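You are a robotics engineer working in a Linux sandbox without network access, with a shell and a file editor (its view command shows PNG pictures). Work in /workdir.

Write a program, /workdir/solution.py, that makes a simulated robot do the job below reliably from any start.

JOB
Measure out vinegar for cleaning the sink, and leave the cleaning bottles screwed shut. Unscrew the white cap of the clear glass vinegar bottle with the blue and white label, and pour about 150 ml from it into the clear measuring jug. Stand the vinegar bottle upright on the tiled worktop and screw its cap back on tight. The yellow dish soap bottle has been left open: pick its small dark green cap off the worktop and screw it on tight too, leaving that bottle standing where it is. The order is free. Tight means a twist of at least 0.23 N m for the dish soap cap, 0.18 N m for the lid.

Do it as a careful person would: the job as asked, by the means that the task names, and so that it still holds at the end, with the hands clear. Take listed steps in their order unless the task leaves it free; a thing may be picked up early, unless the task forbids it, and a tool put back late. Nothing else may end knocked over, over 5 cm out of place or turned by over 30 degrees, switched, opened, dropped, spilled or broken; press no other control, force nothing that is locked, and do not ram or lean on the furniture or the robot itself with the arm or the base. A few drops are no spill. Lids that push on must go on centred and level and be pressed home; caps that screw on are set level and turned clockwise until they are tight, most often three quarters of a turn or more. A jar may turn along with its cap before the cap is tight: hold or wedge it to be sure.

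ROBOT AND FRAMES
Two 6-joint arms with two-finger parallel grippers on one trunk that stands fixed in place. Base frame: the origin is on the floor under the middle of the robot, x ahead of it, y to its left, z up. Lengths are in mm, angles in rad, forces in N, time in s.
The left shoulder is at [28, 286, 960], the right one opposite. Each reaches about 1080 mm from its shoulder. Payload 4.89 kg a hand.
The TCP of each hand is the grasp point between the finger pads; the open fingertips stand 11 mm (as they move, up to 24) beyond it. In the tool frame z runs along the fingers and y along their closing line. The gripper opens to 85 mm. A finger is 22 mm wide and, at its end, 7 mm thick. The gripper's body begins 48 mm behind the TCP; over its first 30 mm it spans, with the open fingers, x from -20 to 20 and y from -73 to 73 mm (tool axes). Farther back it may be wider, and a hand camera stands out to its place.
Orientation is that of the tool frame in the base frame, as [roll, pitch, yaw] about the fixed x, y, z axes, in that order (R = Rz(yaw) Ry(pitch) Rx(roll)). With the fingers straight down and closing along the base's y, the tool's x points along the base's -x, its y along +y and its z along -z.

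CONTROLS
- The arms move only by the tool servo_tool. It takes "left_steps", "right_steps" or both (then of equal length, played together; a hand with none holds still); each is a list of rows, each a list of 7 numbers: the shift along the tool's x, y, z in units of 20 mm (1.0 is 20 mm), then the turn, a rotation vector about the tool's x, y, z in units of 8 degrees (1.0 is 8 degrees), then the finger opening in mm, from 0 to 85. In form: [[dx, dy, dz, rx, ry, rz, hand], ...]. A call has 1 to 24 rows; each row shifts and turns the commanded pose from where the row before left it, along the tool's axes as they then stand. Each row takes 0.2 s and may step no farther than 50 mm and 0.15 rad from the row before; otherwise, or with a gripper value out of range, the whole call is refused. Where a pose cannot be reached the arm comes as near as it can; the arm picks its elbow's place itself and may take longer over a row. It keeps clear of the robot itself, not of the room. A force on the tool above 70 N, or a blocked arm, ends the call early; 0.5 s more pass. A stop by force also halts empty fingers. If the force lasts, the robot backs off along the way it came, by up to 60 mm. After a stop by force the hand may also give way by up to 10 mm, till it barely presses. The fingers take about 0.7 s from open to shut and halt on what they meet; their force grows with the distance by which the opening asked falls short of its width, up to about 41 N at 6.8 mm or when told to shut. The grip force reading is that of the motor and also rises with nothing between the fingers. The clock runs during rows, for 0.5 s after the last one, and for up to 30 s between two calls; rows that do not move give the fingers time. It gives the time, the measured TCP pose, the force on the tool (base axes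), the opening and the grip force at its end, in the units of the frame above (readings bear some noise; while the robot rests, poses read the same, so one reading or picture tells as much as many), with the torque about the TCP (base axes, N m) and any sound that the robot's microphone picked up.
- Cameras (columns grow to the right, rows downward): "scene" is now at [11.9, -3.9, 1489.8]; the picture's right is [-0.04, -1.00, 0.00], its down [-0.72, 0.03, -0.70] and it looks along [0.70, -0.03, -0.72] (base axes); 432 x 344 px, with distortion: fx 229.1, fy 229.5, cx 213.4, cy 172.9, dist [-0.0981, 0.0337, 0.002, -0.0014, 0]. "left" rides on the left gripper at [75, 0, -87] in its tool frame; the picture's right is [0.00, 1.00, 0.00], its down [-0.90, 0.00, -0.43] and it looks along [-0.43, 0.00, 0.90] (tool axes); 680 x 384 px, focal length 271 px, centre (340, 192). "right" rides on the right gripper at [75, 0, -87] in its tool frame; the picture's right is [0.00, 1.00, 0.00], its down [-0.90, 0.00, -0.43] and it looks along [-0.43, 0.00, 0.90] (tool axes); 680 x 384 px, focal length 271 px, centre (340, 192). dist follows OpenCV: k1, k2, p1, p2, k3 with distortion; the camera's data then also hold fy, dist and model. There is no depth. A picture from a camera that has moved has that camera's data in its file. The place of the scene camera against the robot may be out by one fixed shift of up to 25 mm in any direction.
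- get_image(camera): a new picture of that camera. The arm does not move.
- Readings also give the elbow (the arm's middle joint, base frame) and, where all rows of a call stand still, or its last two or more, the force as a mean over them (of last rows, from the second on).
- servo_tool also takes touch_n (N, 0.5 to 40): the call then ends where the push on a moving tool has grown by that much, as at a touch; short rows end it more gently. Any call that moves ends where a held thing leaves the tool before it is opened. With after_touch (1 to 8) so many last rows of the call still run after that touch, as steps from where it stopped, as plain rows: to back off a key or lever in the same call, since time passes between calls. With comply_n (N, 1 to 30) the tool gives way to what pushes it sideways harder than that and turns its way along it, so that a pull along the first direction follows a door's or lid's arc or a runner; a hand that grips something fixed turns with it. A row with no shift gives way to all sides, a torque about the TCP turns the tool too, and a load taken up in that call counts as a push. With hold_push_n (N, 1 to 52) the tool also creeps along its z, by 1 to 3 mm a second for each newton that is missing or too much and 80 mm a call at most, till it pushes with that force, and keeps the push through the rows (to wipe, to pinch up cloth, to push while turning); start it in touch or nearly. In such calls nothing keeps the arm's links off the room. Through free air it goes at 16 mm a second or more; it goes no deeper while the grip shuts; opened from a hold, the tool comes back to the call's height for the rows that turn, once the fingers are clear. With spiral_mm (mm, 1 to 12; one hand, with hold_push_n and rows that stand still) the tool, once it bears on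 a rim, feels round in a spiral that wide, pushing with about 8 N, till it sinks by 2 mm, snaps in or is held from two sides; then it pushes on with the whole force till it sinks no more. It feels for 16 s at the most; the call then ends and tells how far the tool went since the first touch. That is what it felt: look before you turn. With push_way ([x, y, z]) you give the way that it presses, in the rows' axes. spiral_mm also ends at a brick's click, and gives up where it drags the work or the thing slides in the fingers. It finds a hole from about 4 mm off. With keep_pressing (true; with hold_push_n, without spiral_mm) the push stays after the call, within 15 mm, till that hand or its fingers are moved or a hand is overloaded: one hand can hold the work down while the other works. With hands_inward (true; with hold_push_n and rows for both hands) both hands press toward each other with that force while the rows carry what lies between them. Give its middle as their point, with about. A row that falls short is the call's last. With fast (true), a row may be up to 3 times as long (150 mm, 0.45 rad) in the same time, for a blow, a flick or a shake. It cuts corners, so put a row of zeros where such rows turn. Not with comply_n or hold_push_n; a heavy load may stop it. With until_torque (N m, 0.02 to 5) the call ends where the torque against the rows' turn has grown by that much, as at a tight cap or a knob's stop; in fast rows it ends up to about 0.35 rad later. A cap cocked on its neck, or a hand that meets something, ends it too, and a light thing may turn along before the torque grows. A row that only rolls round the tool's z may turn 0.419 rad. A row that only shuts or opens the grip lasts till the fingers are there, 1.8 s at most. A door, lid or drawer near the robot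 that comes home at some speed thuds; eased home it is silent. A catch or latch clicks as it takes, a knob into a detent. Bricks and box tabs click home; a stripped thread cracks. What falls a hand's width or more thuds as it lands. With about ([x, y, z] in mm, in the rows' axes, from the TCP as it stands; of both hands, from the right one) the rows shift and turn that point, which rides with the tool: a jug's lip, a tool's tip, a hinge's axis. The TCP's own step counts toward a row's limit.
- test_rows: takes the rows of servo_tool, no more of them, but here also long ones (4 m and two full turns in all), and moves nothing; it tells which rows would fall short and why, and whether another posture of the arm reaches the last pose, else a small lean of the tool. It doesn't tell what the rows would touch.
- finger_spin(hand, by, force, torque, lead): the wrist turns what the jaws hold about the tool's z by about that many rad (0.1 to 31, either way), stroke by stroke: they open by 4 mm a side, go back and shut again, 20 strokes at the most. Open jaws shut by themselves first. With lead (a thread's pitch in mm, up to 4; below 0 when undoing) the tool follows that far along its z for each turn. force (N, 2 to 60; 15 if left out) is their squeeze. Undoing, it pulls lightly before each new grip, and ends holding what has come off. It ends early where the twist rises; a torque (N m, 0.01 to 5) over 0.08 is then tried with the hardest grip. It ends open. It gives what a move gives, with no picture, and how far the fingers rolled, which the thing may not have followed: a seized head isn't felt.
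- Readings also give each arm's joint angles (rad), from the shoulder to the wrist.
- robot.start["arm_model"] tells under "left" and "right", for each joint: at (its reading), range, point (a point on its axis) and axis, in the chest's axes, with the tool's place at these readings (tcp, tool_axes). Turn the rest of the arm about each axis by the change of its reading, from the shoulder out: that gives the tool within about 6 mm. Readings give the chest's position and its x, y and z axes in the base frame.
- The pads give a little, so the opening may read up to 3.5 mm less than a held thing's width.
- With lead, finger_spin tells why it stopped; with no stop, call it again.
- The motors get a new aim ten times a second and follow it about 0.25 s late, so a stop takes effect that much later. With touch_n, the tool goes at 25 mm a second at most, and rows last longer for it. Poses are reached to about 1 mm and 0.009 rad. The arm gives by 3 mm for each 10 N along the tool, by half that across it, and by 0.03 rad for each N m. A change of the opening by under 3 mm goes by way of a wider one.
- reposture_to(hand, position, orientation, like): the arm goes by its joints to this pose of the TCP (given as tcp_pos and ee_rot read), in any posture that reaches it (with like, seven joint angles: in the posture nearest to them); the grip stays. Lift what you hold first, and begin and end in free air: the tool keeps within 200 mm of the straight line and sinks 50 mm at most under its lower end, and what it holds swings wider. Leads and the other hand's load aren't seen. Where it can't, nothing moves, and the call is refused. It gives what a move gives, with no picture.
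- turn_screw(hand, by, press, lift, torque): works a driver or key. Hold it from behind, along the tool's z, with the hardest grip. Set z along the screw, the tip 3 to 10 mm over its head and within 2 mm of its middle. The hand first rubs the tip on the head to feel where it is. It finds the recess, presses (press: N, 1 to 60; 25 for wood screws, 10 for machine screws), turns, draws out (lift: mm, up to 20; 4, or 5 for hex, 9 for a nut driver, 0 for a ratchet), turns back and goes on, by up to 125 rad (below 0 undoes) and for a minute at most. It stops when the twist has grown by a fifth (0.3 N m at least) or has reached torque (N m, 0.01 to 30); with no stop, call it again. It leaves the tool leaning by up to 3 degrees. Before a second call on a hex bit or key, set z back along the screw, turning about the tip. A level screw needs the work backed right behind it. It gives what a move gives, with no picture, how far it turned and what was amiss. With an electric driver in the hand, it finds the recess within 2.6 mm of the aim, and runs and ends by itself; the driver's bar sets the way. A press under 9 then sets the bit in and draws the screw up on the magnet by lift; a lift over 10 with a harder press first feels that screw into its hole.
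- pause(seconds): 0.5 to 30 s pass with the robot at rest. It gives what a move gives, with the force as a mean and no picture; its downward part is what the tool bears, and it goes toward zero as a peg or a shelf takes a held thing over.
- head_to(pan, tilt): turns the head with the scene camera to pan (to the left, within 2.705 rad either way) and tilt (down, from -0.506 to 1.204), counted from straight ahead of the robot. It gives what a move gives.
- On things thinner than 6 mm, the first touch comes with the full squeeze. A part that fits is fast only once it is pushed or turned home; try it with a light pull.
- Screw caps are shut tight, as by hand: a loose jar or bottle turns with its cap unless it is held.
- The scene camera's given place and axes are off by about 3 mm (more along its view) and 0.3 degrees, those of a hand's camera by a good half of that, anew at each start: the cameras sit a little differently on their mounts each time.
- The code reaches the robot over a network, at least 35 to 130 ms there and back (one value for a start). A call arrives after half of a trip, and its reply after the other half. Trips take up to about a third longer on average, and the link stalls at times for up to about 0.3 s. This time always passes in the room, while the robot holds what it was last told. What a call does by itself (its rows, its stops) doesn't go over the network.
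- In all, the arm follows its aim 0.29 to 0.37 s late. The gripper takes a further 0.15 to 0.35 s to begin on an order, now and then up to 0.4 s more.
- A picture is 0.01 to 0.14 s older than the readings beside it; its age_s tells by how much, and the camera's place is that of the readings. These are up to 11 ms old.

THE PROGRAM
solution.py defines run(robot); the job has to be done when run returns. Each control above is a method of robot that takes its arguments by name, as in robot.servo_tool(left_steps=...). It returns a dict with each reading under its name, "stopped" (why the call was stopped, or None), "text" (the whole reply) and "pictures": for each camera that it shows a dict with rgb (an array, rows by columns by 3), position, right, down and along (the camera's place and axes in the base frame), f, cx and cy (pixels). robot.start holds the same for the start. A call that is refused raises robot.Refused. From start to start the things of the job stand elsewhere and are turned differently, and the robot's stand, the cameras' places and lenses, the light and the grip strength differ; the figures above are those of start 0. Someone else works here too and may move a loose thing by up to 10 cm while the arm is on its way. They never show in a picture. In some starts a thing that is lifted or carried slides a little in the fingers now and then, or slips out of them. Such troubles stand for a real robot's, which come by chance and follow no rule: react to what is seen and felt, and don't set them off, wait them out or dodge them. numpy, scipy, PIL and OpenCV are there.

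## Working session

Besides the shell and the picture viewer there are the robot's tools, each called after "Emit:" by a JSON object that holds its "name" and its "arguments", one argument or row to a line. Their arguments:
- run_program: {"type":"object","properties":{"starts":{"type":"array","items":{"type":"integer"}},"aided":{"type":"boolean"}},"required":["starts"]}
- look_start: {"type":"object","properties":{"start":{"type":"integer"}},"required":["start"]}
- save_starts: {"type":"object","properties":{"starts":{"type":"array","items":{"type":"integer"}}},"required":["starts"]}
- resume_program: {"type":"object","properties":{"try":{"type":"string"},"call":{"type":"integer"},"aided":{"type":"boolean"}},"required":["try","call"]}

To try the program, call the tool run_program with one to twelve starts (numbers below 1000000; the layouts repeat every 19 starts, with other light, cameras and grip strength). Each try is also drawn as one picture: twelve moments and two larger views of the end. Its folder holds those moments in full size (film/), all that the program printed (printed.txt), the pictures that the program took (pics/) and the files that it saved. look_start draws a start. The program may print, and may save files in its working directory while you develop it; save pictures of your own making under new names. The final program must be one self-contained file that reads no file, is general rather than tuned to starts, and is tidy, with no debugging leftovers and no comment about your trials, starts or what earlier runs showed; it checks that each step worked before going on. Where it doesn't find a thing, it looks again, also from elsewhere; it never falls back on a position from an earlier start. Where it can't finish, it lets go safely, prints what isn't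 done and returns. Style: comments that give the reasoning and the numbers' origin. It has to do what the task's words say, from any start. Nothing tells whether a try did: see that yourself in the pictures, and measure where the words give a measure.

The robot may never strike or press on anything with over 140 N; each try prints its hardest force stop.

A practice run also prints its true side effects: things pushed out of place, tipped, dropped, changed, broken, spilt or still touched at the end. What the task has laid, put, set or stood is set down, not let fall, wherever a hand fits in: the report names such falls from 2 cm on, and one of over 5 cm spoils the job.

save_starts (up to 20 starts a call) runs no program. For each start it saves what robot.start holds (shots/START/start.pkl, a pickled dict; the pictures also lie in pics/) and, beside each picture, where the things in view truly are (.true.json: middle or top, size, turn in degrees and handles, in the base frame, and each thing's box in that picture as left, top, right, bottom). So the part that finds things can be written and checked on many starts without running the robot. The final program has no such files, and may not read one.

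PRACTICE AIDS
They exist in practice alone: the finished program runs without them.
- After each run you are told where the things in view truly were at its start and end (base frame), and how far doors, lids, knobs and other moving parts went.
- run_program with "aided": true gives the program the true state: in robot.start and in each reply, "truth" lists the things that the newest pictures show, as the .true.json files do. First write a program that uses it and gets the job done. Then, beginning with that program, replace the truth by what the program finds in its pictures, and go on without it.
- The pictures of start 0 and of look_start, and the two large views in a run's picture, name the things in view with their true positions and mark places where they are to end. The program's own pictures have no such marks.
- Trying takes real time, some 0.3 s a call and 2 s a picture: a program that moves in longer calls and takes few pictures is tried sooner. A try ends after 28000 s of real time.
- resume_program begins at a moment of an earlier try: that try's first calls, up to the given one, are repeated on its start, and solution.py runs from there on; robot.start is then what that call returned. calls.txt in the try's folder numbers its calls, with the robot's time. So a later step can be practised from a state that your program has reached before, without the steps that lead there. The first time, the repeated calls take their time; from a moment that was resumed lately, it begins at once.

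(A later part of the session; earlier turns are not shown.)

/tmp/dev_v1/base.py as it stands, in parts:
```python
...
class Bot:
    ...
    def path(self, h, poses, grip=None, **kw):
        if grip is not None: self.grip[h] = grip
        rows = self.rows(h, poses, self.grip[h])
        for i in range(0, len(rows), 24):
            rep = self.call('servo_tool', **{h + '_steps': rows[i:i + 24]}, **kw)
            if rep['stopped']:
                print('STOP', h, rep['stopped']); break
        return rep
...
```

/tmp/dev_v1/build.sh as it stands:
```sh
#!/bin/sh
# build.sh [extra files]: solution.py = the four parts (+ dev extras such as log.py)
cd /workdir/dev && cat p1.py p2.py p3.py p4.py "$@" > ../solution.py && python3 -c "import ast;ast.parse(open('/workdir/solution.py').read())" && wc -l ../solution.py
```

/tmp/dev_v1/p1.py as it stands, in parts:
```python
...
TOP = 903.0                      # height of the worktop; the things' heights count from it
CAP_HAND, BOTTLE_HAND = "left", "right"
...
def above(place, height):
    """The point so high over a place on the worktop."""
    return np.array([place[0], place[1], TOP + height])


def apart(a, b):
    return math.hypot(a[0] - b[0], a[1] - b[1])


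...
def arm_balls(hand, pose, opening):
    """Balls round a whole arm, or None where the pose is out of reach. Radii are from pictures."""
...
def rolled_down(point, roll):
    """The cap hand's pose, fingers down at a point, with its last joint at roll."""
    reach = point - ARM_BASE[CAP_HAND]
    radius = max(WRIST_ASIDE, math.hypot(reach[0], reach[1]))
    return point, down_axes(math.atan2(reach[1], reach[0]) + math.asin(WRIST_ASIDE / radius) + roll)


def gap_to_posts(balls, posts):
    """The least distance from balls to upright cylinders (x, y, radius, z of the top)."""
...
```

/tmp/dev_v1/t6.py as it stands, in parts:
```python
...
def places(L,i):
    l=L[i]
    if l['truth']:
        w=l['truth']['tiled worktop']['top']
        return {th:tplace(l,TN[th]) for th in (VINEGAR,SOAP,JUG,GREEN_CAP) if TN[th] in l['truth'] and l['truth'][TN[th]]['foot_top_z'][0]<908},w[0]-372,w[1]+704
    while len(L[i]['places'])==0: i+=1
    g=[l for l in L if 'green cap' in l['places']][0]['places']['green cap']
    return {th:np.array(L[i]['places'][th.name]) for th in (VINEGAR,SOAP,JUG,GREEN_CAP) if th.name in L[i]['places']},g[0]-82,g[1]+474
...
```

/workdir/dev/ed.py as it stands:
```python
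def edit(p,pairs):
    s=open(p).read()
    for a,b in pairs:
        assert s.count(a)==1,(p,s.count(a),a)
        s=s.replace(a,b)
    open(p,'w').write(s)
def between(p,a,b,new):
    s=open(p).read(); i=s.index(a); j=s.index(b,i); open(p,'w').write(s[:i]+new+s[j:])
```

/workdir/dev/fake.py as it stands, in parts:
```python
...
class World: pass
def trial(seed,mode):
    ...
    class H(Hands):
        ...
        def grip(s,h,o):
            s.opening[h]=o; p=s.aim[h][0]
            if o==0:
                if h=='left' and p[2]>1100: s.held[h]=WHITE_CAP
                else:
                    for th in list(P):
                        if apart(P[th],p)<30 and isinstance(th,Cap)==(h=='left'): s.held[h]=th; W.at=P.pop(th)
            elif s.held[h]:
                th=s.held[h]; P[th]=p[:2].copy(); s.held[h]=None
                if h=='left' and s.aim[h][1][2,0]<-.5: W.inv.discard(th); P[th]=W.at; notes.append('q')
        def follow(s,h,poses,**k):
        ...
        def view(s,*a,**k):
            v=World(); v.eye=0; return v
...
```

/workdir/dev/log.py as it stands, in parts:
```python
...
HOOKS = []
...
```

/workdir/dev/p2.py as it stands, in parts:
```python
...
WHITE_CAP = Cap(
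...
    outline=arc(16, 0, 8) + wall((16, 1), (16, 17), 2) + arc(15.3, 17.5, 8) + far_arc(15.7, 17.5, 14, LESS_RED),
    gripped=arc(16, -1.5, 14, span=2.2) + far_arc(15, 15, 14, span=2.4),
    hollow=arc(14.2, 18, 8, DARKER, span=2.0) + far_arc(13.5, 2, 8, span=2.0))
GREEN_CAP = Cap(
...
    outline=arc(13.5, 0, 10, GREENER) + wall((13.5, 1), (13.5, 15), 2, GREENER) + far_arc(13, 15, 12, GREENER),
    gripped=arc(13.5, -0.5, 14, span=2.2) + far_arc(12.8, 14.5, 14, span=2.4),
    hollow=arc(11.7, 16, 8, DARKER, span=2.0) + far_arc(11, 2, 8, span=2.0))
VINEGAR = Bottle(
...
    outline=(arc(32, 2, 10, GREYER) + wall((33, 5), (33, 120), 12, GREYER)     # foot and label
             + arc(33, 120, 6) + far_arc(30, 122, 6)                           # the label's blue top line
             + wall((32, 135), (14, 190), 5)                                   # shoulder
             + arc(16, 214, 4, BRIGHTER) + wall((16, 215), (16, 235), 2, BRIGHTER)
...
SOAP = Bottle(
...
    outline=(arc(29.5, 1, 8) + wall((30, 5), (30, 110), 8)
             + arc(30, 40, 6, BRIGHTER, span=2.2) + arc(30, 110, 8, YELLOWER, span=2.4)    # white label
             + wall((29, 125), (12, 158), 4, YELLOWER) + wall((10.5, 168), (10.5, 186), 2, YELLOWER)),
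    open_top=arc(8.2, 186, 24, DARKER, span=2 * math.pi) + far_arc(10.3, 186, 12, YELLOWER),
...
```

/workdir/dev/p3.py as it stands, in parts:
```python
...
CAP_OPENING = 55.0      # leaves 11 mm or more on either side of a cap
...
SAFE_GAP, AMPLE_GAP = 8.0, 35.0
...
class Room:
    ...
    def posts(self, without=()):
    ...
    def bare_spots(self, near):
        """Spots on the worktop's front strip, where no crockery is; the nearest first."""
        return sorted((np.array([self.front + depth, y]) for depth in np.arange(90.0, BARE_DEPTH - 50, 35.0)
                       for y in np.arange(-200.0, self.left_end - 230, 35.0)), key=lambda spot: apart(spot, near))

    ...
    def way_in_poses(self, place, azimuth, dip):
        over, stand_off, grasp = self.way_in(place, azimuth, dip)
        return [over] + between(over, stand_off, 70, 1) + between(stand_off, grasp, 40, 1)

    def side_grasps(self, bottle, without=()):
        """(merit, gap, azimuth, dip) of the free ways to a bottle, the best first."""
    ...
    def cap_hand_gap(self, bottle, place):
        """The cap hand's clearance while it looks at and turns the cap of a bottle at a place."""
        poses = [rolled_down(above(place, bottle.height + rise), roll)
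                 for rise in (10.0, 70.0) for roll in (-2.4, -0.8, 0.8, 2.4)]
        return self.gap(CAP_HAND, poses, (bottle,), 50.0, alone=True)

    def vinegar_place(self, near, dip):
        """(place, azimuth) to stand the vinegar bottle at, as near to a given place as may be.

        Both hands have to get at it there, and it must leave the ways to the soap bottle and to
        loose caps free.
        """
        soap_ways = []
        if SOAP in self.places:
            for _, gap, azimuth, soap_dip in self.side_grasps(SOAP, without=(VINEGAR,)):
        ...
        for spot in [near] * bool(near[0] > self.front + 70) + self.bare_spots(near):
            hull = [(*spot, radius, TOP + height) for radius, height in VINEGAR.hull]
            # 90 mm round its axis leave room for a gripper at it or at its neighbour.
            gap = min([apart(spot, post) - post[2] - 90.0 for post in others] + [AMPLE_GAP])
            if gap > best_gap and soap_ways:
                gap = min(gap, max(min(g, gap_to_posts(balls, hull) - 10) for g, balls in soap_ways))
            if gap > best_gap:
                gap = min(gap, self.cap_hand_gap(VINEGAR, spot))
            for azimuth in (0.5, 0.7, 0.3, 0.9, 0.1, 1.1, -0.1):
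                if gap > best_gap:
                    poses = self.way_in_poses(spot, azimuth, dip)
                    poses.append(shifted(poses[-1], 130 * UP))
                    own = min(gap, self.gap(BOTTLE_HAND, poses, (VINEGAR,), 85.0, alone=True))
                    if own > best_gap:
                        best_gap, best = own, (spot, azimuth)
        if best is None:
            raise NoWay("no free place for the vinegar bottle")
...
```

```bash
cd /workdir && python3 - <<'E'
import sys; sys.path.insert(0,'dev')
from ed import *
between('dev/p3.py','    def vinegar_place','            for azimuth in (0.5, 0.7, 0.3','''    def later_ways(self):
        """For the soap bottle and each loose cap, the ways to it as (worth in mm of room, balls)."""
        choices = []
        if SOAP in self.places:
            # Far round to the left, the wrist comes near its singular posture.
            choices.append([(gap - 40 * max(0.0, azimuth - 1.0), BOTTLE_HAND, 85.0,
                             self.way_in_poses(self.places[SOAP], azimuth, dip))
                            for _, gap, azimuth, dip in self.side_grasps(SOAP, without=(VINEGAR,))])
        for cap in {WHITE_CAP, GREEN_CAP} & self.places.keys():
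            ways = [[rolled_down(above(self.places[cap], 25), roll)] for roll in (-2.4, -0.8, 0.8, 2.4)]
            choices.append([(0.0, CAP_HAND, CAP_OPENING, poses) for poses in ways
                            if self.gap(CAP_HAND, poses, (cap, VINEGAR), CAP_OPENING, alone=True) > SAFE_GAP])
        return [[(worth + max(0.0, AMPLE_GAP - max(way[0] for way in ways)),
                  np.vstack([arm_balls(hand, pose, opening) for pose in poses]))
                 for worth, hand, opening, poses in ways] for ways in choices if ways]

    def vinegar_place(self, near, dip):
        """(place, azimuth) to stand the vinegar bottle at, as near to a given place as may be.

        Both hands have to get at it there, and it must leave a way to each later target free.
        """
        later_ways, others = self.later_ways(), self.posts(without=(VINEGAR,))
        best_gap, best = SAFE_GAP, None
        for spot in [near] * bool(near[0] > self.front + 70) + self.bare_spots(near):
            hull = [(*spot, radius, TOP + height) for radius, height in VINEGAR.hull]
            # 90 mm round its axis leave room for a gripper at it or at its neighbour.
            gap = min([apart(spot, post) - post[2] - 90.0 for post in others] + [AMPLE_GAP])
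            for ways in later_ways:
                if gap > best_gap:
                    gap = min(gap, max(min(worth, gap_to_posts(balls, hull) - 10) for worth, balls in ways))
            if gap > best_gap:
                gap = min(gap, self.cap_hand_gap(VINEGAR, spot))
''')
edit('dev/fake.py',[("s.aim[h][1][2,0]<-.5","s.aim[h][1][2,0]<-.6")])
E
export OMP_NUM_THREADS=1; python3 dev/fake.py drop 0 57 > /tmp/f1 2>&1 & (python3 dev/fake.py plain 0 19; python3 dev/fake.py move 50 114) > /tmp/f2 2>&1; wait; cat /tmp/f1 | grep -v '\] \[\]$'; grep -c "'q'" /tmp/f1; echo; grep -v '\] \[\]$' /tmp/f2
cat > dev/x2.py <<'E'

# experiment: turn each cap upside down before it is picked up
def exp(job, S, truth):
    pick = job.pick_up; done = set()
    def pick_up(cap):
        if cap not in done:
            done.add(cap); ud = job.eyes.upside_down; to = job.turn_over; st = {'lie': True}
            job.eyes.upside_down = lambda c, v: ud(c, v) or st['lie']
            def turn(c):
                r = to(c)
                if r: st['lie'] = False
                return r
            job.turn_over = turn
            try: return pick(cap)
            finally: job.eyes.upside_down = ud; job.turn_over = to
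        return pick(cap)
    job.pick_up = pick_up
    grip = job.hands.grip
    def g(hand, o):
        w = grip(hand, o)
        if S['tag'].startswith('turn_over'):
            job.eyes.view('left'); t = truth[S['tag'].split('_')[-1]]; print('   turn', o, w, t['centre'], t['tilt'], job.hands.reading['left_ft_force'])
        return w
    job.hands.grip = g
HOOKS.append(exp)
E
dev/build.sh log.py x2.py
```

```text
2 ok  holds 4 carry 1539 cpu 2 [('drop', 'white cap', [227.0, 164.0])] ['Trouble: there is no room to lay the white cap down']
16 BAD holds 3 carry 1608 cpu 2 [('drop', 'white cap', [119.0, 429.0])] (['Trouble: there is no room to pick up the white cap', 'Poured 144 ml by weight. Not done: the vinegar bottle is not screwed shut'], {'vin': [118.0, 63.0], 'dis': [232.0, 346.0], 'mea': [118.0, -75.0], 'gre': [82.0, 250.0]}, -0.2, np.float64(448.0))
27 BAD holds 2 carry 2006 cpu 3 [('drop', 'white cap', [222.0, 426.0])] (['Trouble: there is no room to pick up the white cap', 'Poured 144 ml by weight. Not done: the vinegar bottle is not screwed shut'], {'vin': [107.0, 131.0], 'dis': [233.0, 166.0], 'mea': [64.0, -189.0], 'gre': [82.0, 250.0]}, -1.9, np.float64(398.0))
30

54 BAD holds 4 carry 1561 cpu 1 ['dish soap bottle'] (['Trouble: there is no room to grasp the dish soap bottle', 'Poured 144 ml by weight. Not done: the dish soap bottle is not screwed shut'], {'vin': [118.0, 63.0], 'dis': [296.0, 386.0], 'mea': [118.0, -75.0], 'gre': [82.0, 250.0]}, -0.2, np.float64(448.0))
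102 BAD holds 1 carry 429 cpu 2 ['dish soap bottle'] (['Trouble: no free place for the vinegar bottle', 'CRASH 897934, 0, 0, 0, 0), (15.3, 234, 0.0, 0, 2.729092653589793, 0, 0, 0, 0), (15.3, 234, 0.0, 0, 2.894092653589793, 0, 0, 0, 0), (15.3, 234, 0.0, 0, 3.059092653589793, 0, 0, 0, 0), (15.3, 234, 0.0, 0, 3.224092653589793, 0, 0, 0, 0), (15.3, 234, 0.0, 0, 3.3890926535897927, 0, 0, 0, 0), (15.3, 234, 0.0, 0, 3.554092653589793, 0, 0, 0, 0), (15.3, 234, 0.0, 0, 3.7190926535897932, 0, 0, 0, 0), (15.3, 234, 0.0, 0, 3.884092653589793, 0, 0, 0, 0), (15.3, 234, 0.0, 0, 4.049092653589793, 0, 0, 0, 0), (15.3, 234, 0.0, 0, 4.214092653589793, 0, 0, 0, 0), (15.3, 234, 0.0, 0, 4.379092653589793, 0, 0, 0, 0), (15.3, 234, 0.0, 0, 4.544092653589793, 0, 0, 0, 0), (15.3, 234, 0.0, 0, 4.709092653589793, 0, 0, 0, 0)])'], {'vin': [179.0, 161.0], 'dis': [300.0, 354.0], 'mea': [128.0, -231.0], 'gre': [82.0, 250.0]}, -1.8, np.float64(448.0))
1487 ../solution.py
```

Emit:
{"name": "run_program", "arguments": {
  "starts": [76,73],
  "aided": true
}}

```text
start 76: the program ran to its end; ended at 704 s after 294 calls; force stops 0; side effects: none; picture: runs/014_start76/film.png
truly, at the start (base frame, mm): vinegar bottle middle [594.0, -32.0, 1019.0], turned -110.0 degrees; measuring jug middle [591.0, -341.0, 975.0], turned -105.0 degrees; tiled worktop top [820.0, -30.0, 903.0], turned -90.0 degrees; dish soap bottle middle [751.0, 108.0, 996.0], turned 129.0 degrees; lid middle [594.0, -32.0, 1130.0], turned -110.0 degrees; dish soap cap middle [530.0, 200.0, 911.0], turned -90.0 degrees
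truly, at the end (base frame, mm): vinegar bottle middle [609.0, -92.0, 1019.0], turned -118.0 degrees; measuring jug middle [591.0, -341.0, 975.0], turned -105.0 degrees; tiled worktop top [820.0, -30.0, 903.0], turned -90.0 degrees; dish soap bottle middle [750.0, 110.0, 996.0], turned 128.0 degrees; lid middle [609.0, -92.0, 1130.0], turned -42.0 degrees; kettle lid middle [846.0, 544.0, 1118.0], turned to -0.0 degrees (shut 0.0, open 82.0); kettle switch middle [772.0, 462.0, 941.0], turned to 0.0 degrees (shut 0.0, open 14.0); kettle middle [855.0, 517.0, 1017.0], turned -70.0 degrees; dish soap cap middle [750.0, 110.0, 1084.0], turned 152.0 degrees; kettle base middle [844.0, 547.0, 914.0], turned -70.0 degrees
truly, parts that move: kettle switch turns from 0 (shut) to 14 (open) degrees: 0 at the start, 0 to 0 on the way, 0 at the end; kettle lid turns from 0 (shut) to 82 (open) degrees: -0 at the start, -0 to -0 on the way, -0 at the end; food waste caddy lid turns from 0 (shut) to 108 (open) degrees: -0 at the start, -0 to -0 on the way, -0 at the end; food waste caddy handle turns from -94 (shut) to 94 (open) degrees: -94 at the start, -94 to -94 on the way, -94 at the end

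start 73: the program ran to its end; ended at 803 s after 322 calls; force stops 0; side effects: none; picture: runs/014_start73/film.png
truly, at the start (base frame, mm): vinegar bottle middle [566.0, 63.0, 1019.0], turned 41.0 degrees; measuring jug middle [581.0, -78.0, 975.0], turned -13.0 degrees; tiled worktop top [820.0, 20.0, 903.0], turned -90.0 degrees; dish soap bottle middle [680.0, 346.0, 996.0], turned -13.0 degrees; lid middle [566.0, 63.0, 1130.0], turned 41.0 degrees; dish soap cap middle [530.0, 250.0, 911.0], turned -90.0 degrees
truly, at the end (base frame, mm): vinegar bottle middle [539.0, 428.0, 1019.0], turned 90.0 degrees; measuring jug middle [581.0, -78.0, 975.0], turned -13.0 degrees; tiled worktop top [820.0, 20.0, 903.0], turned -90.0 degrees; dish soap bottle middle [679.0, 347.0, 996.0], turned -12.0 degrees; lid middle [539.0, 428.0, 1131.0], turned 137.0 degrees; dish soap cap middle [679.0, 347.0, 1084.0], turned 151.0 degrees; kettle lid middle [846.0, 594.0, 1118.0], turned to -0.0 degrees (shut 0.0, open 82.0); kettle switch middle [772.0, 512.0, 941.0], turned to 0.0 degrees (shut 0.0, open 14.0); kettle middle [855.0, 567.0, 1017.0], turned -70.0 degrees; kettle base middle [844.0, 597.0, 914.0], turned -70.0 degrees
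truly, parts that move: kettle lid turns from 0 (shut) to 82 (open) degrees: -0 at the start, -0 to -0 on the way, -0 at the end; kettle switch turns from 0 (shut) to 14 (open) degrees: 0 at the start, 0 to 0 on the way, 0 at the end; food waste caddy lid turns from 0 (shut) to 108 (open) degrees: -0 at the start, -0 to -0 on the way, -0 at the end
```

```bash
cd /workdir; wc -l dev/*.py; cat dev/build.sh; cat dev/sum.sh
```

```text
   107 dev/base.py
    12 dev/ds.py
    25 dev/e1.py
    27 dev/e2.py
    28 dev/e3.py
    30 dev/e4.py
    23 dev/e5.py
     8 dev/ed.py
    83 dev/fake.py
   179 dev/job0.py
     8 dev/lay.py
    71 dev/log.py
    10 dev/mont.py
   178 dev/p1.py
   235 dev/p2.py
    14 dev/p2_stub.py
   368 dev/p3.py
   610 dev/p4.py
    22 dev/t1.py
    23 dev/t2.py
    20 dev/t3.py
    23 dev/t4.py
     7 dev/t5.py
    25 dev/t6.py
    27 dev/t7.py
    32 dev/t8.py
    16 dev/t9.py
    19 dev/tplan.py
    35 dev/vs.py
    49 dev/vt.py
    37 dev/x1.py
    25 dev/x2.py
  2376 total
#!/bin/sh
# build.sh [extra files]: solution.py = the four parts (+ dev extras such as log.py)
cd /workdir/dev && cat p1.py p2.py p3.py p4.py "$@" > ../solution.py && python3 -c "import ast;ast.parse(open('/workdir/solution.py').read())" && wc -l ../solution.py
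#!/bin/sh
# short digest of runs
for r in "$@"; do echo "#### $r"; grep -E 'Trouble|SHIFTED|MOVED|CRASH|Error|False 0|Poured|sunk|first touch|search|weigh 30' $r/printed.txt | cut -c1-130 | tr '\n' ';' | sed 's/  */ /g'; echo; done
```

```bash
cd /workdir; grep -v '^\s*$' runs/014_start76/printed.txt | cut -c1-220 | grep -n -i -E 'turn |hollow|trouble|pour|not done|side|tight|spil' | head -60; echo ------; grep -v '^\s*$' runs/014_start73/printed.txt | cut -c1-220 | grep -n -i -E 'turn |hollow|trouble|pour|not done|side|tight|spil' | head -60
```

```text
25:== 44 143.5 pour
42:   hollow False 0.02 0
44:   turn 85 85.2 [540.0, 397.0, 912.0] 0 [-0.6, -0.2, -0.7]
45:   turn 0 31.6 [540.0, 398.0, 912.0] 0 [-0.2, -0.3, 0.4]
46:   turn 40.0 40.4 [542.0, 397.0, 919.0] 90 [-1.0, -0.7, 0.0]
47:   turn 0 31.3 [542.0, 397.0, 919.0] 90 [1.0, -0.3, -0.4]
48:   turn 40.0 40.4 [541.0, 397.0, 912.0] 180 [-1.0, 0.7, -0.3]
49:   turn 55.0 55.5 [541.0, 397.0, 912.0] 180 [0.0, 0.1, -0.3]
52:   hollow True 0.55 180
54:   turn 0 31.6 [541.0, 398.0, 912.0] 180 [1.1, -0.5, -0.3]
55:   turn 40.0 40.3 [542.0, 394.0, 919.0] 90 [0.5, -0.2, 0.7]
56:   turn 0 31.1 [542.0, 398.0, 919.0] 91 [-0.6, 0.0, 0.7]
57:   turn 40.0 40.4 [542.0, 397.0, 912.0] 0 [-0.8, -0.3, -0.1]
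58:   turn 55.0 55.3 [542.0, 397.0, 912.0] 0 [-1.3, 0.3, 0.1]
61:   hollow False 0.01 0
71:== 171 451.8 tighten_cap
80:   hollow False 0.05 0
82:   turn 0 26.8 [530.0, 201.0, 911.0] 0 [-0.2, 0.6, 0.7]
83:   turn 35.0 34.9 [530.0, 200.0, 916.0] 89 [0.6, 0.1, 0.4]
84:   turn 0 27.1 [530.0, 199.0, 916.0] 89 [-0.3, -0.4, 2.0]
85:   turn 35.0 34.6 [531.0, 199.0, 911.0] 180 [0.1, 0.6, 0.1]
86:   turn 55.0 54.9 [531.0, 199.0, 911.0] 180 [-0.7, 0.3, 0.3]
89:   hollow True 0.26 180
91:   turn 0 27.0 [531.0, 199.0, 911.0] 180 [0.2, -0.4, 4.1]
92:   turn 35.0 35.3 [531.0, 199.0, 917.0] 90 [0.3, -0.9, -1.3]
93:   turn 0 26.9 [530.0, 199.0, 917.0] 89 [0.5, 0.0, 2.6]
94:   turn 35.0 34.8 [531.0, 199.0, 911.0] 0 [0.0, 0.0, -0.8]
95:   turn 55.0 55.0 [531.0, 199.0, 911.0] 0 [-0.3, 0.2, 0.6]
98:   hollow False 0.06 0
107:   >> 276 655.8 servo_tool ['the left tool went since the first touch: [-2.3, 1.9, -9.7]', 'stopped in row 8 (left hand): it sank and bears again, or is held from two sides; the commanded pose']
109:== 276 655.8 tighten_cap
116:Poured 148 ml by weight. All done.
------
22:== 43 154.3 pour
38:   hollow False 0.08 0
45:   hollow False 0.06 0
47:   turn 0 31.1 [575.0, 115.0, 912.0] 0 [0.0, 0.5, 0.0]
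48:   turn 40.0 40.1 [570.0, 113.0, 919.0] 90 [0.1, 0.9, 0.5]
49:   turn 0 31.7 [573.0, 116.0, 919.0] 89 [0.8, -0.1, 0.5]
50:   turn 40.0 40.2 [574.0, 116.0, 912.0] 180 [0.7, 0.0, 0.3]
51:   turn 55.0 55.3 [574.0, 116.0, 912.0] 180 [-1.3, -0.2, -0.2]
54:   hollow True 0.32 180
56:   turn 0 31.5 [572.0, 115.0, 912.0] 180 [0.1, 0.2, 0.0]
57:   turn 40.0 40.4 [573.0, 115.0, 919.0] 90 [0.0, -0.6, -0.5]
58:   turn 0 31.5 [573.0, 115.0, 919.0] 89 [-0.6, -0.9, 0.0]
59:   turn 40.0 40.5 [572.0, 115.0, 912.0] 0 [0.2, -0.8, -0.1]
60:   turn 55.0 55.6 [572.0, 115.0, 912.0] 0 [0.2, -0.9, 0.3]
63:   hollow False 0.01 0
72:   >> 186 515.6 servo_tool ['the left tool went since the first touch: [3.0, -1.5, -11.3]', 'stopped in row 8 (left hand): it sank and bears again, or is held from two sides; the commanded pose']
74:== 186 515.6 tighten_cap
83:   hollow False 0.1 0
85:   turn 0 26.8 [530.0, 250.0, 911.0] 0 [-0.4, 0.6, 0.0]
87:   turn 35.0 34.8 [508.0, 249.0, 911.0] 180 [-0.6, -0.6, -0.2]
88:   turn 0 0.0 [508.0, 249.0, 911.0] 180 [-0.2, -0.1, 0.1]
89:   turn 35.0 34.9 [505.0, 249.0, 911.0] 180 [-0.4, -0.1, 0.6]
90:   turn 55.0 54.9 [505.0, 249.0, 911.0] 180 [0.3, -0.1, -0.1]
94:   hollow True 0.48 180
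101:   hollow True 0.26 180
103:   turn 0 26.8 [540.0, 218.0, 911.0] 179 [0.3, 0.1, 0.9]
104:   turn 35.0 35.0 [540.0, 222.0, 916.0] 89 [1.4, 0.3, 0.1]
105:   turn 0 26.7 [539.0, 219.0, 916.0] 89 [0.4, -0.7, 0.6]
106:   turn 35.0 35.0 [539.0, 218.0, 911.0] 0 [0.2, 0.0, 0.3]
107:   turn 55.0 55.6 [539.0, 218.0, 911.0] 0 [0.0, 0.6, 0.3]
110:   hollow False 0.07 0
120:== 305 753.7 tighten_cap
127:Poured 152 ml by weight. All done.
```

```bash
cd /workdir; cat dev/p1.py dev/p2.py
```

```text
import math
from dataclasses import dataclass

import cv2
import numpy as np
from scipy.spatial.transform import Rotation

UP = np.array([0.0, 0.0, 1.0])
TOP = 903.0                      # height of the worktop; the things' heights count from it
CAP_HAND, BOTTLE_HAND = "left", "right"
OTHER = {"left": "right", "right": "left"}


class Trouble(Exception):
    """A step did not work out."""


class NoWay(Trouble):
    """An arm has no clear way to where it should go; it has not moved."""


# ---------------------------------------------------------------------------- geometry

def rot(vector):
    return Rotation.from_rotvec(vector).as_matrix()


def rotvec(matrix):
    return Rotation.from_matrix(matrix).as_rotvec()


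def heading(angle):
    return np.array([math.cos(angle), math.sin(angle), 0.0])


def above(place, height):
    """The point so high over a place on the worktop."""
    return np.array([place[0], place[1], TOP + height])


def apart(a, b):
    return math.hypot(a[0] - b[0], a[1] - b[1])


def side_axes(azimuth, dip):
    """Tool axes with the fingers along an azimuth, dipped below level, and the camera on top."""
    z = heading(azimuth) * math.cos(dip) - UP * math.sin(dip)
    x = heading(azimuth) * math.sin(dip) + UP * math.cos(dip)
    return np.column_stack([x, np.cross(z, x), z])


def down_axes(yaw, lean=0.0):
    """Tool axes with the fingers down, the camera facing along yaw, leaning that way by lean."""
    return rot(UP * yaw) @ rot([0.0, -lean, 0.0]) @ np.diag([-1.0, 1.0, -1.0])


def between(a, b, step, turn):
    """Poses (point, axes) from a, left out, to b, at most step mm and turn rad apart."""
    shift, swing = b[0] - a[0], rotvec(a[1].T @ b[1])
    n = max(1, math.ceil(np.linalg.norm(shift) / step), math.ceil(np.linalg.norm(swing) / turn))
    return [(a[0] + shift * i / n, a[1] @ rot(swing * i / n)) for i in range(1, n + 1)]


def shifted(pose, shift):
    return pose[0] + shift, pose[1]


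# ---------------------------------------------------------------------------- the arms

# Link lengths as robot.start["arm_model"] gives them.
UPPER_ARM, FOREARM, WRIST_ASIDE, WRIST_LINK, WRIST_TO_TCP = 425.0, 392.0, 134.0, 100.0, 242.0
CAMERA_IN_TOOL = np.array([75.0, 0.0, -87.0])
ARM_BASE = {"left": np.array([60.0, 420.0, 960.0]), "right": np.array([60.0, -420.0, 960.0])}


def solve_arm(hand, pose):
    """Joint angles and (elbow, wrist, inward axis) for a pose, or None if it is out of reach.

    The elbow is always up. The bottle hand works with its wrist flipped, so that the forearm
    lies above a level gripper and not below it, where the worktop is.
    """
    point, axes = pose
    side = 1.0 if hand == "right" else -1.0
    flip = -1.0 if hand == BOTTLE_HAND else 1.0
    along = axes[:, 2]
    centre = point - WRIST_TO_TCP * along - ARM_BASE[hand]
    radius = math.hypot(centre[0], centre[1])
    if radius < WRIST_ASIDE + 40.0:
        return None
    swing = math.atan2(centre[1], centre[0]) - side * math.asin(WRIST_ASIDE / radius)
    out, inward = heading(swing), side * heading(swing + math.pi / 2)
    nod = math.atan2(-flip * along @ out, -flip * along[2])
    link = out * math.cos(nod) - UP * math.sin(nod)
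    wrist = centre - WRIST_LINK * link
    far, high = wrist @ out, wrist[2]
    cos_elbow = (far ** 2 + high ** 2 - UPPER_ARM ** 2 - FOREARM ** 2) / (2 * UPPER_ARM * FOREARM)
    if not math.cos(2.75) < cos_elbow < math.cos(0.2):
        return None
    bend = math.acos(cos_elbow)
    lift = math.atan2(far, high) - math.atan2(FOREARM * math.sin(bend), UPPER_ARM + FOREARM * cos_elbow)
    pitch = (lift + bend - nod + 1.3) % (2 * math.pi) - 1.3
    yaw = math.acos(min(1.0, max(-1.0, along @ inward)))
    roll = side * math.atan2(link @ axes[:, 1], -link @ axes[:, 0])
    # The joints' ranges less a margin; the wrist's yaw also keeps off its singular zero and
    # keeps the camera off the forearm.
    if not (-1.5 < lift < 1.8 and -1.08 < pitch < 4.6 and 0.3 < yaw < 2.55 and abs(roll) < 2.98):
        return None
    elbow = UPPER_ARM * (out * math.sin(lift) + UP * math.cos(lift))
    joints = [side * swing, lift, 0.0, bend, pitch, flip * yaw, roll]
    return joints, (ARM_BASE[hand] + elbow, ARM_BASE[hand] + wrist, inward)


def chain(a, b, radius, n):
    """n balls (x, y, z, radius) from a to b."""
    balls = np.full((n, 4), float(radius))
    balls[:, :3] = a + np.arange(n)[:, None] / max(1, n - 1) * (b - a)
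    return balls


def gripper_balls(opening):
    """Balls round the gripper and its camera, in the tool's frame."""
    finger, knuckle = opening / 2 + 4.0, 35.0 + opening / 5
    return np.vstack([
        chain(np.array([0, 0, -262.0]), np.array([0, 0, -105.0]), 44, 6),
        chain(np.array([0, -knuckle, -62]), np.array([0, knuckle, -62]), 24, 5),
        [[0, s * (finger + aside), z, 12] for s in (-1, 1) for aside, z in ((0, 6), (2, -12), (9, -32))],
        [[80, 0, -103, 33]]])


def placed(balls, pose):
    return np.column_stack([pose[0] + balls[:, :3] @ pose[1].T, balls[:, 3]])


def arm_balls(hand, pose, opening):
    """Balls round a whole arm, or None where the pose is out of reach. Radii are from pictures."""
    solved = solve_arm(hand, pose)
    if solved is None:
        return None
    elbow, wrist, inward = solved[1]
    centre = pose[0] - WRIST_TO_TCP * pose[1][:, 2]
    return np.vstack([
        chain(ARM_BASE[hand] + 138 * inward, elbow + 138 * inward, 60, 8),
        chain(elbow + 155 * inward, elbow, 66, 4),
        chain(elbow + 7 * inward, wrist - 127 * inward, 48, 12),
        chain(wrist - 145 * inward, wrist, 46, 5),
        chain(wrist + 0.2 * (wrist - centre), centre, 46, 4),
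        placed(gripper_balls(opening), pose)])


def rolled_down(point, roll):
    """The cap hand's pose, fingers down at a point, with its last joint at roll."""
    reach = point - ARM_BASE[CAP_HAND]
    radius = max(WRIST_ASIDE, math.hypot(reach[0], reach[1]))
    return point, down_axes(math.atan2(reach[1], reach[0]) + math.asin(WRIST_ASIDE / radius) + roll)


def gap_to_posts(balls, posts):
    """The least distance from balls to upright cylinders (x, y, radius, z of the top)."""
    if len(posts) == 0:
        return math.inf
    posts = np.asarray(posts, float)
    aside = np.linalg.norm(balls[:, None, :2] - posts[:, :2], axis=2) - posts[:, 2]
    over = balls[:, 2:3] - posts[:, 3]
    outside = np.hypot(np.maximum(aside, 0), np.maximum(over, 0))
    return (outside + np.minimum(np.maximum(aside, over), 0) - balls[:, 3:]).min()


def gap_between(a, b):
    return (np.linalg.norm(a[:, None, :3] - b[:, :3], axis=2) - a[:, 3:] - b[:, 3]).min()


def hidden(eye, points, balls):
    """Which of the points lie behind a ball, seen from eye."""
    rays, centres = points - eye, balls[:, :3] - eye
    far = np.linalg.norm(rays, axis=1)[:, None]
    along = rays @ centres.T / far
    aside = (centres ** 2).sum(axis=1) - along ** 2
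    return ((aside < balls[:, 3] ** 2) & (along > 0) & (along < far)).any(axis=1)


# ---------------------------------------------------------------------------- the things

# Colours are taken from logarithms, as (brightness, red - green, green - blue, teal), so that
# exposure and colour cast drop out of a difference. A cue weighs the step from outside an outline
# to inside it; its weights are about one over the step that the thing makes.
PLAIN = (0, 0, 0, 0)
BRIGHTER, DARKER = (6, 0, 0, 0), (-6, 0, 0, 0)
GREYER = (0, -12, -12, 0)        # glass and label against the reddish tiles
LESS_RED = (0, -12, 0, 0)
YELLOWER = (0, 0, 3, 0)
GREENER = (0, 0, 0, 4)


def wall(low, high, n, cue=PLAIN):
    """n samples on either flank of a round wall from low to high, each given as (radius, height).

    A sample is (radius, height, slope, flank, angle from the side that faces the camera, cue).
    """
    slope = (high[0] - low[0]) / (high[1] - low[1])
    heights = low[1] + (np.arange(n) + 0.5) / n * (high[1] - low[1])
    return [(low[0] + slope * (z - low[1]), z, slope, flank, 0.0, *cue) for z in heights for flank in (-1, 1)]


def arc(radius, height, n, cue=PLAIN, span=2.8, middle=0.0):
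    """n samples on a level circle, by default on its half that faces the camera."""
    return [(radius, height, 0.0, 0, middle + span * ((i + 0.5) / n - 0.5), *cue) for i in range(n)]


def far_arc(radius, height, n, cue=PLAIN, span=3.3):
    return arc(radius, height, n, cue, span, math.pi)


@dataclass(frozen=True, eq=False)
class Thing:
    """A round thing of the job. All sizes are measured from pictures."""
    name: str
    height: float
    width: float
    hull: tuple      # (radius, height) of upright cylinders that enclose it
    outline: list
    sure: float      # a match this good is the thing: midway between its own and the clutter's


@dataclass(frozen=True, eq=False)
class Cap(Thing):
    gripped: list    # what the fingers leave in sight of its outline
    hollow: list     # its inner rim and floor, which show if it lies upside down
    depth: float     # how far it sinks over the neck before the thread begins
    torque: float    # half as much again as the job asks: the wrist's reading has 0.03 N m of noise


@dataclass(frozen=True, eq=False)
class Bottle(Thing):
    cap: Cap
    open_top: list   # outlines for a close look from above
    shut_top: list


WHITE_CAP = Cap(
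    "white cap", 18.0, 32.0, hull=((16, 18),), sure=0.42, depth=11.0, torque=0.29,
    outline=arc(16, 0, 8) + wall((16, 1), (16, 17), 2) + arc(15.3, 17.5, 8) + far_arc(15.7, 17.5, 14, LESS_RED),
    gripped=arc(16, -1.5, 14, span=2.2) + far_arc(15, 15, 14, span=2.4),
    hollow=arc(14.2, 18, 8, DARKER, span=2.0) + far_arc(13.5, 2, 8, span=2.0))
GREEN_CAP = Cap(
    "green cap", 16.0, 27.0, hull=((14, 16),), sure=0.48, depth=9.5, torque=0.345,
    outline=arc(13.5, 0, 10, GREENER) + wall((13.5, 1), (13.5, 15), 2, GREENER) + far_arc(13, 15, 12, GREENER),
    gripped=arc(13.5, -0.5, 14, span=2.2) + far_arc(12.8, 14.5, 14, span=2.4),
    hollow=arc(11.7, 16, 8, DARKER, span=2.0) + far_arc(11, 2, 8, span=2.0))
VINEGAR = Bottle(
    "vinegar bottle", 233.0, 66.0, hull=((34, 150), (26, 185), (17, 237)), sure=0.31, cap=WHITE_CAP,
    outline=(arc(32, 2, 10, GREYER) + wall((33, 5), (33, 120), 12, GREYER)     # foot and label
             + arc(33, 120, 6) + far_arc(30, 122, 6)                           # the label's blue top line
             + wall((32, 135), (14, 190), 5)                                   # shoulder
             + arc(16, 214, 4, BRIGHTER) + wall((16, 215), (16, 235), 2, BRIGHTER)
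             + far_arc(15, 235, 6, BRIGHTER)),                                 # white cap
    open_top=(arc(16, 215, 14, BRIGHTER, span=3.2) + arc(13.5, 218, 14, DARKER)    # white collar
              + arc(10.5, 232, 8, BRIGHTER) + far_arc(12.8, 232, 14)),             # glass rim
    shut_top=arc(16, 214, 12) + wall((16, 214), (16, 233), 4) + arc(15.3, 235, 8) + far_arc(15.3, 234, 20))
SOAP = Bottle(
    "dish soap bottle", 186.0, 60.0, hull=((31, 145), (15, 190)), sure=0.38, cap=GREEN_CAP,
    outline=(arc(29.5, 1, 8) + wall((30, 5), (30, 110), 8)
             + arc(30, 40, 6, BRIGHTER, span=2.2) + arc(30, 110, 8, YELLOWER, span=2.4)    # white label
             + wall((29, 125), (12, 158), 4, YELLOWER) + wall((10.5, 168), (10.5, 186), 2, YELLOWER)),
    open_top=arc(8.2, 186, 24, DARKER, span=2 * math.pi) + far_arc(10.3, 186, 12, YELLOWER),
    shut_top=[(radius, 173 + height, *rest) for radius, height, *rest in GREEN_CAP.outline])
JUG = Thing(
    "measuring jug", 145.0, 120.0, hull=((60, 145),), sure=0.3,
    outline=(arc(48.5, 1, 14, GREYER) + far_arc(48, 3, 12) + wall((49, 5), (59, 144), 10, GREYER)
             + arc(59, 144, 12) + far_arc(59, 145, 16, GREYER)))
THREAD_PITCH = 3.0
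# Straight edges (from, to) on the left of a jug whose handle points along x: the handle's upright
# and level bars, and the spout's flank.
JUG_EDGES = (((95, 8, 40), (95, 8, 120)), ((92, 10, 132), (64, 10, 132)), ((-48, 34, 145), (-74, 3, 143)))


# ---------------------------------------------------------------------------- seeing

class View:
    """A hand camera's picture, ready for matching outlines; balls cover the robot in it."""

    def __init__(self, picture, balls, eye_shift):
        self.eye = np.array(picture["position"], float) + eye_shift
        self.axes = np.array([picture["right"], picture["down"], picture["along"]], float)
        self.focal = picture["f"]
        self.middle = np.array([picture["cx"], picture["cy"]]) - 0.5      # pixel 0 spans 0 to 1
        red, green, blue = cv2.split(np.log(cv2.GaussianBlur(np.float32(picture["rgb"]), (0, 0), 0.8) + 20))
        self.colour = cv2.merge([(red + green + blue) / 3, red - green, green - blue,
                                 green - red - abs(green - blue)])
        # Edges as (cos, sin) of twice their normal's angle, so that either polarity counts and
        # clutter averages out. Slopes under 3 % a pixel, about the grain, count less.
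        dx, dy = (cv2.Sobel(self.colour, -1, *order, scale=1 / 8) * np.float32([1, 2, 2, 0])
                  for order in ((1, 0), (0, 1)))
        xx, yy, xy = (dx * dx).sum(axis=2), (dy * dy).sum(axis=2), (dx * dy).sum(axis=2)
        power = xx + yy + 0.03 ** 2
        self.edges = cv2.GaussianBlur(cv2.merge([(xx - yy) / power, 2 * xy / power]), (0, 0), 0.8)
        rows, columns = red.shape
        v, u = np.mgrid[1.5:rows:4, 1.5:columns:4]
        rays = np.dstack([u - self.middle[0], v - self.middle[1], np.full(u.shape, self.focal)]) @ self.axes
        covered = hidden(self.eye, self.eye + 10 * rays.reshape(-1, 3), balls).reshape(u.shape)
        self.free = cv2.resize(np.float32(~covered), (columns, rows))
        self.free[:3] = self.free[-3:] = self.free[:, :3] = self.free[:, -3:] = 0

    def pixels(self, points):
        seen = (points - self.eye) @ self.axes.T
        return np.float32(self.middle + self.focal * seen[..., :2] / np.maximum(seen[..., 2:], 1.0))

    def along(self, points, tangents, cues, real=True):
        """Sums over curves (rows of points) that have their inside on the left: of the samples
        in sight, of their edges, of the samples with a cue, and of their cues."""
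        def sample(layer, pixels):
            return cv2.remap(layer, pixels, None, cv2.INTER_LINEAR)

        at = self.pixels(points)
        way = self.pixels(points + tangents) - at
        out = way[..., ::-1] * np.float32([-1, 1]) / (np.linalg.norm(way, axis=2, keepdims=True) + 1e-6)
        edges = sample(self.edges, at)
        edge = edges[..., 0] * (out[..., 0] ** 2 - out[..., 1] ** 2) + edges[..., 1] * 2 * out.prod(axis=2)
        step = sample(self.colour, at - 2 * out) - sample(self.colour, at + 2 * out)
        seen = sample(self.free, at) * real
        terms = 1, edge, np.any(cues, axis=-1), np.tanh((step * cues).sum(axis=2))
        return np.array([(seen * term).sum(axis=1) for term in terms]) / points.shape[1]

    def round_thing(self, outline, feet):
        """The same sums for an upright round thing with the middle of its foot at each of feet."""
        outline = np.array(outline)
        (radius, height, slope, flank, angle), cues = outline.T[:5], outline[:, 5:]
        x, y, z = (self.eye - feet).T[..., None]
        # A line of sight grazes a cone at the angle with this cosine.
        grazing = (radius + slope * (z - height)) / (np.hypot(x, y) + 1e-6)
        angle = np.arctan2(y, x) + angle + flank * np.arccos(np.clip(grazing, -1, 1))
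        cos, sin, level = np.cos(angle), np.sin(angle), flank == 0
        points = feet[:, None] + np.dstack(np.broadcast_arrays(radius * cos, radius * sin, height))
        tangents = np.dstack(np.broadcast_arrays(
            flank * slope * cos - level * sin, flank * slope * sin + level * cos, flank))
        return self.along(points, tangents, cues, level | (abs(grazing) < 1))


def merit(sums, strict=False):
    """How well curves match, up to 1, from the views' sums.

    It is the mean edge; a quarter of a curve or more counts as blank, so that a glimpse can't win.
    Unless strict, it loses little where colours tell nothing, as in an overexposed picture.
    """
    seen, edge, cued, cue = sum(sums)
    agreement = (cue + 1e-6) / (cued + 1e-6)
    share = 0.2 + agreement if strict else 0.8 + agreement / 2
    return edge / (np.maximum(seen, 0.5) + 0.25) * np.clip(share, 0, 1)


def match(views, outline, feet, strict=False):
    return np.concatenate([merit([view.round_thing(outline, some) for view in views], strict)
                           for some in np.array_split(feet, 1 + len(feet) // 4000)])


def in_sight(views, thing, place):
    """Whether the views would show enough of a thing at a place to tell if it is there."""
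    return sum(view.round_thing(thing.outline, above(place, 0)[None])[0, 0] for view in views) > 0.45


def lattice(low, high, step):
    """Points on the worktop between two corners."""
    x, y = np.mgrid[low[0]:high[0]:step, low[1]:high[1]:step]
    return np.column_stack([x.ravel(), y.ravel(), np.full(x.size, TOP)])


def best_near(views, outline, place, reach, step, strict=False):
    """(merit, place) of an outline's best match within reach of a place."""
    feet = lattice(place - reach, place + reach + step / 2, step)
    merits = match(views, outline, feet, strict)
    return merits.max(), feet[merits.argmax(), :2]


def best_among(views, outline, feet):
    """The same among coarse feet, of which the four best that lie apart are refined."""
    merits, peaks = match(views, outline, feet), []
    for _ in range(4):
        peak = feet[merits.argmax()]
        peaks.append(best_near(views, outline, peak[:2], 5.0, 0.5))
        merits[np.linalg.norm(feet - peak, axis=1) < 12] = -1
    return max(peaks, key=lambda p: p[0])


def find_handle(views, place):
    """The azimuth of the jug's handle, or None unless one side stands out clearly."""
    azimuths = np.radians(np.arange(0, 360, 1.5))
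    turns = Rotation.from_rotvec(np.outer(-azimuths, UP)).as_matrix()
    edges = [np.linspace(a, b, 6) for a, b in JUG_EDGES]
    edges += [edge[::-1] * [1, -1, 1] for edge in edges]
    points = above(place, 0) + np.vstack(edges) @ turns
    tangents = np.vstack([np.gradient(edge, axis=0) for edge in edges]) @ turns
    merits = merit(view.along(points, tangents, GREYER) for view in views)
    best = azimuths[merits.argmax()]
    rival = merits[np.cos(azimuths - best) < math.cos(0.4)].max()
    return best if merits.max() > max(0.12, 1.25 * rival) else None


def find_worktop(views):
    """(x of the worktop's front edge, y of its left end), or None.

    They are the outermost straight lines at which reddish tiles meet grey. At the front that is
    the lower edge of the tiled face, 60 mm down.
    """
    def outermost(points, tangent):
        merits = merit([view.along(points, np.array(tangent), GREYER) for view in views], strict=True)
        return points[np.argmax(merits > 0.6 * merits.max()), 0] if merits.max() > 0.2 else None

    x, y = np.mgrid[250.0:750:2, -400.0:500:10]
    front = outermost(np.dstack([x, y, np.full(x.shape, TOP - 60)]), (0, 1, 0))
    if front is None:
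        return None
    y, x = np.mgrid[1000.0:350:-2, front[0] + 20:front[0] + 260:5]
    end = outermost(np.dstack([x, y, np.full(x.shape, TOP)]), (1, 0, 0))
    return None if end is None else (front[0], end[1])
```

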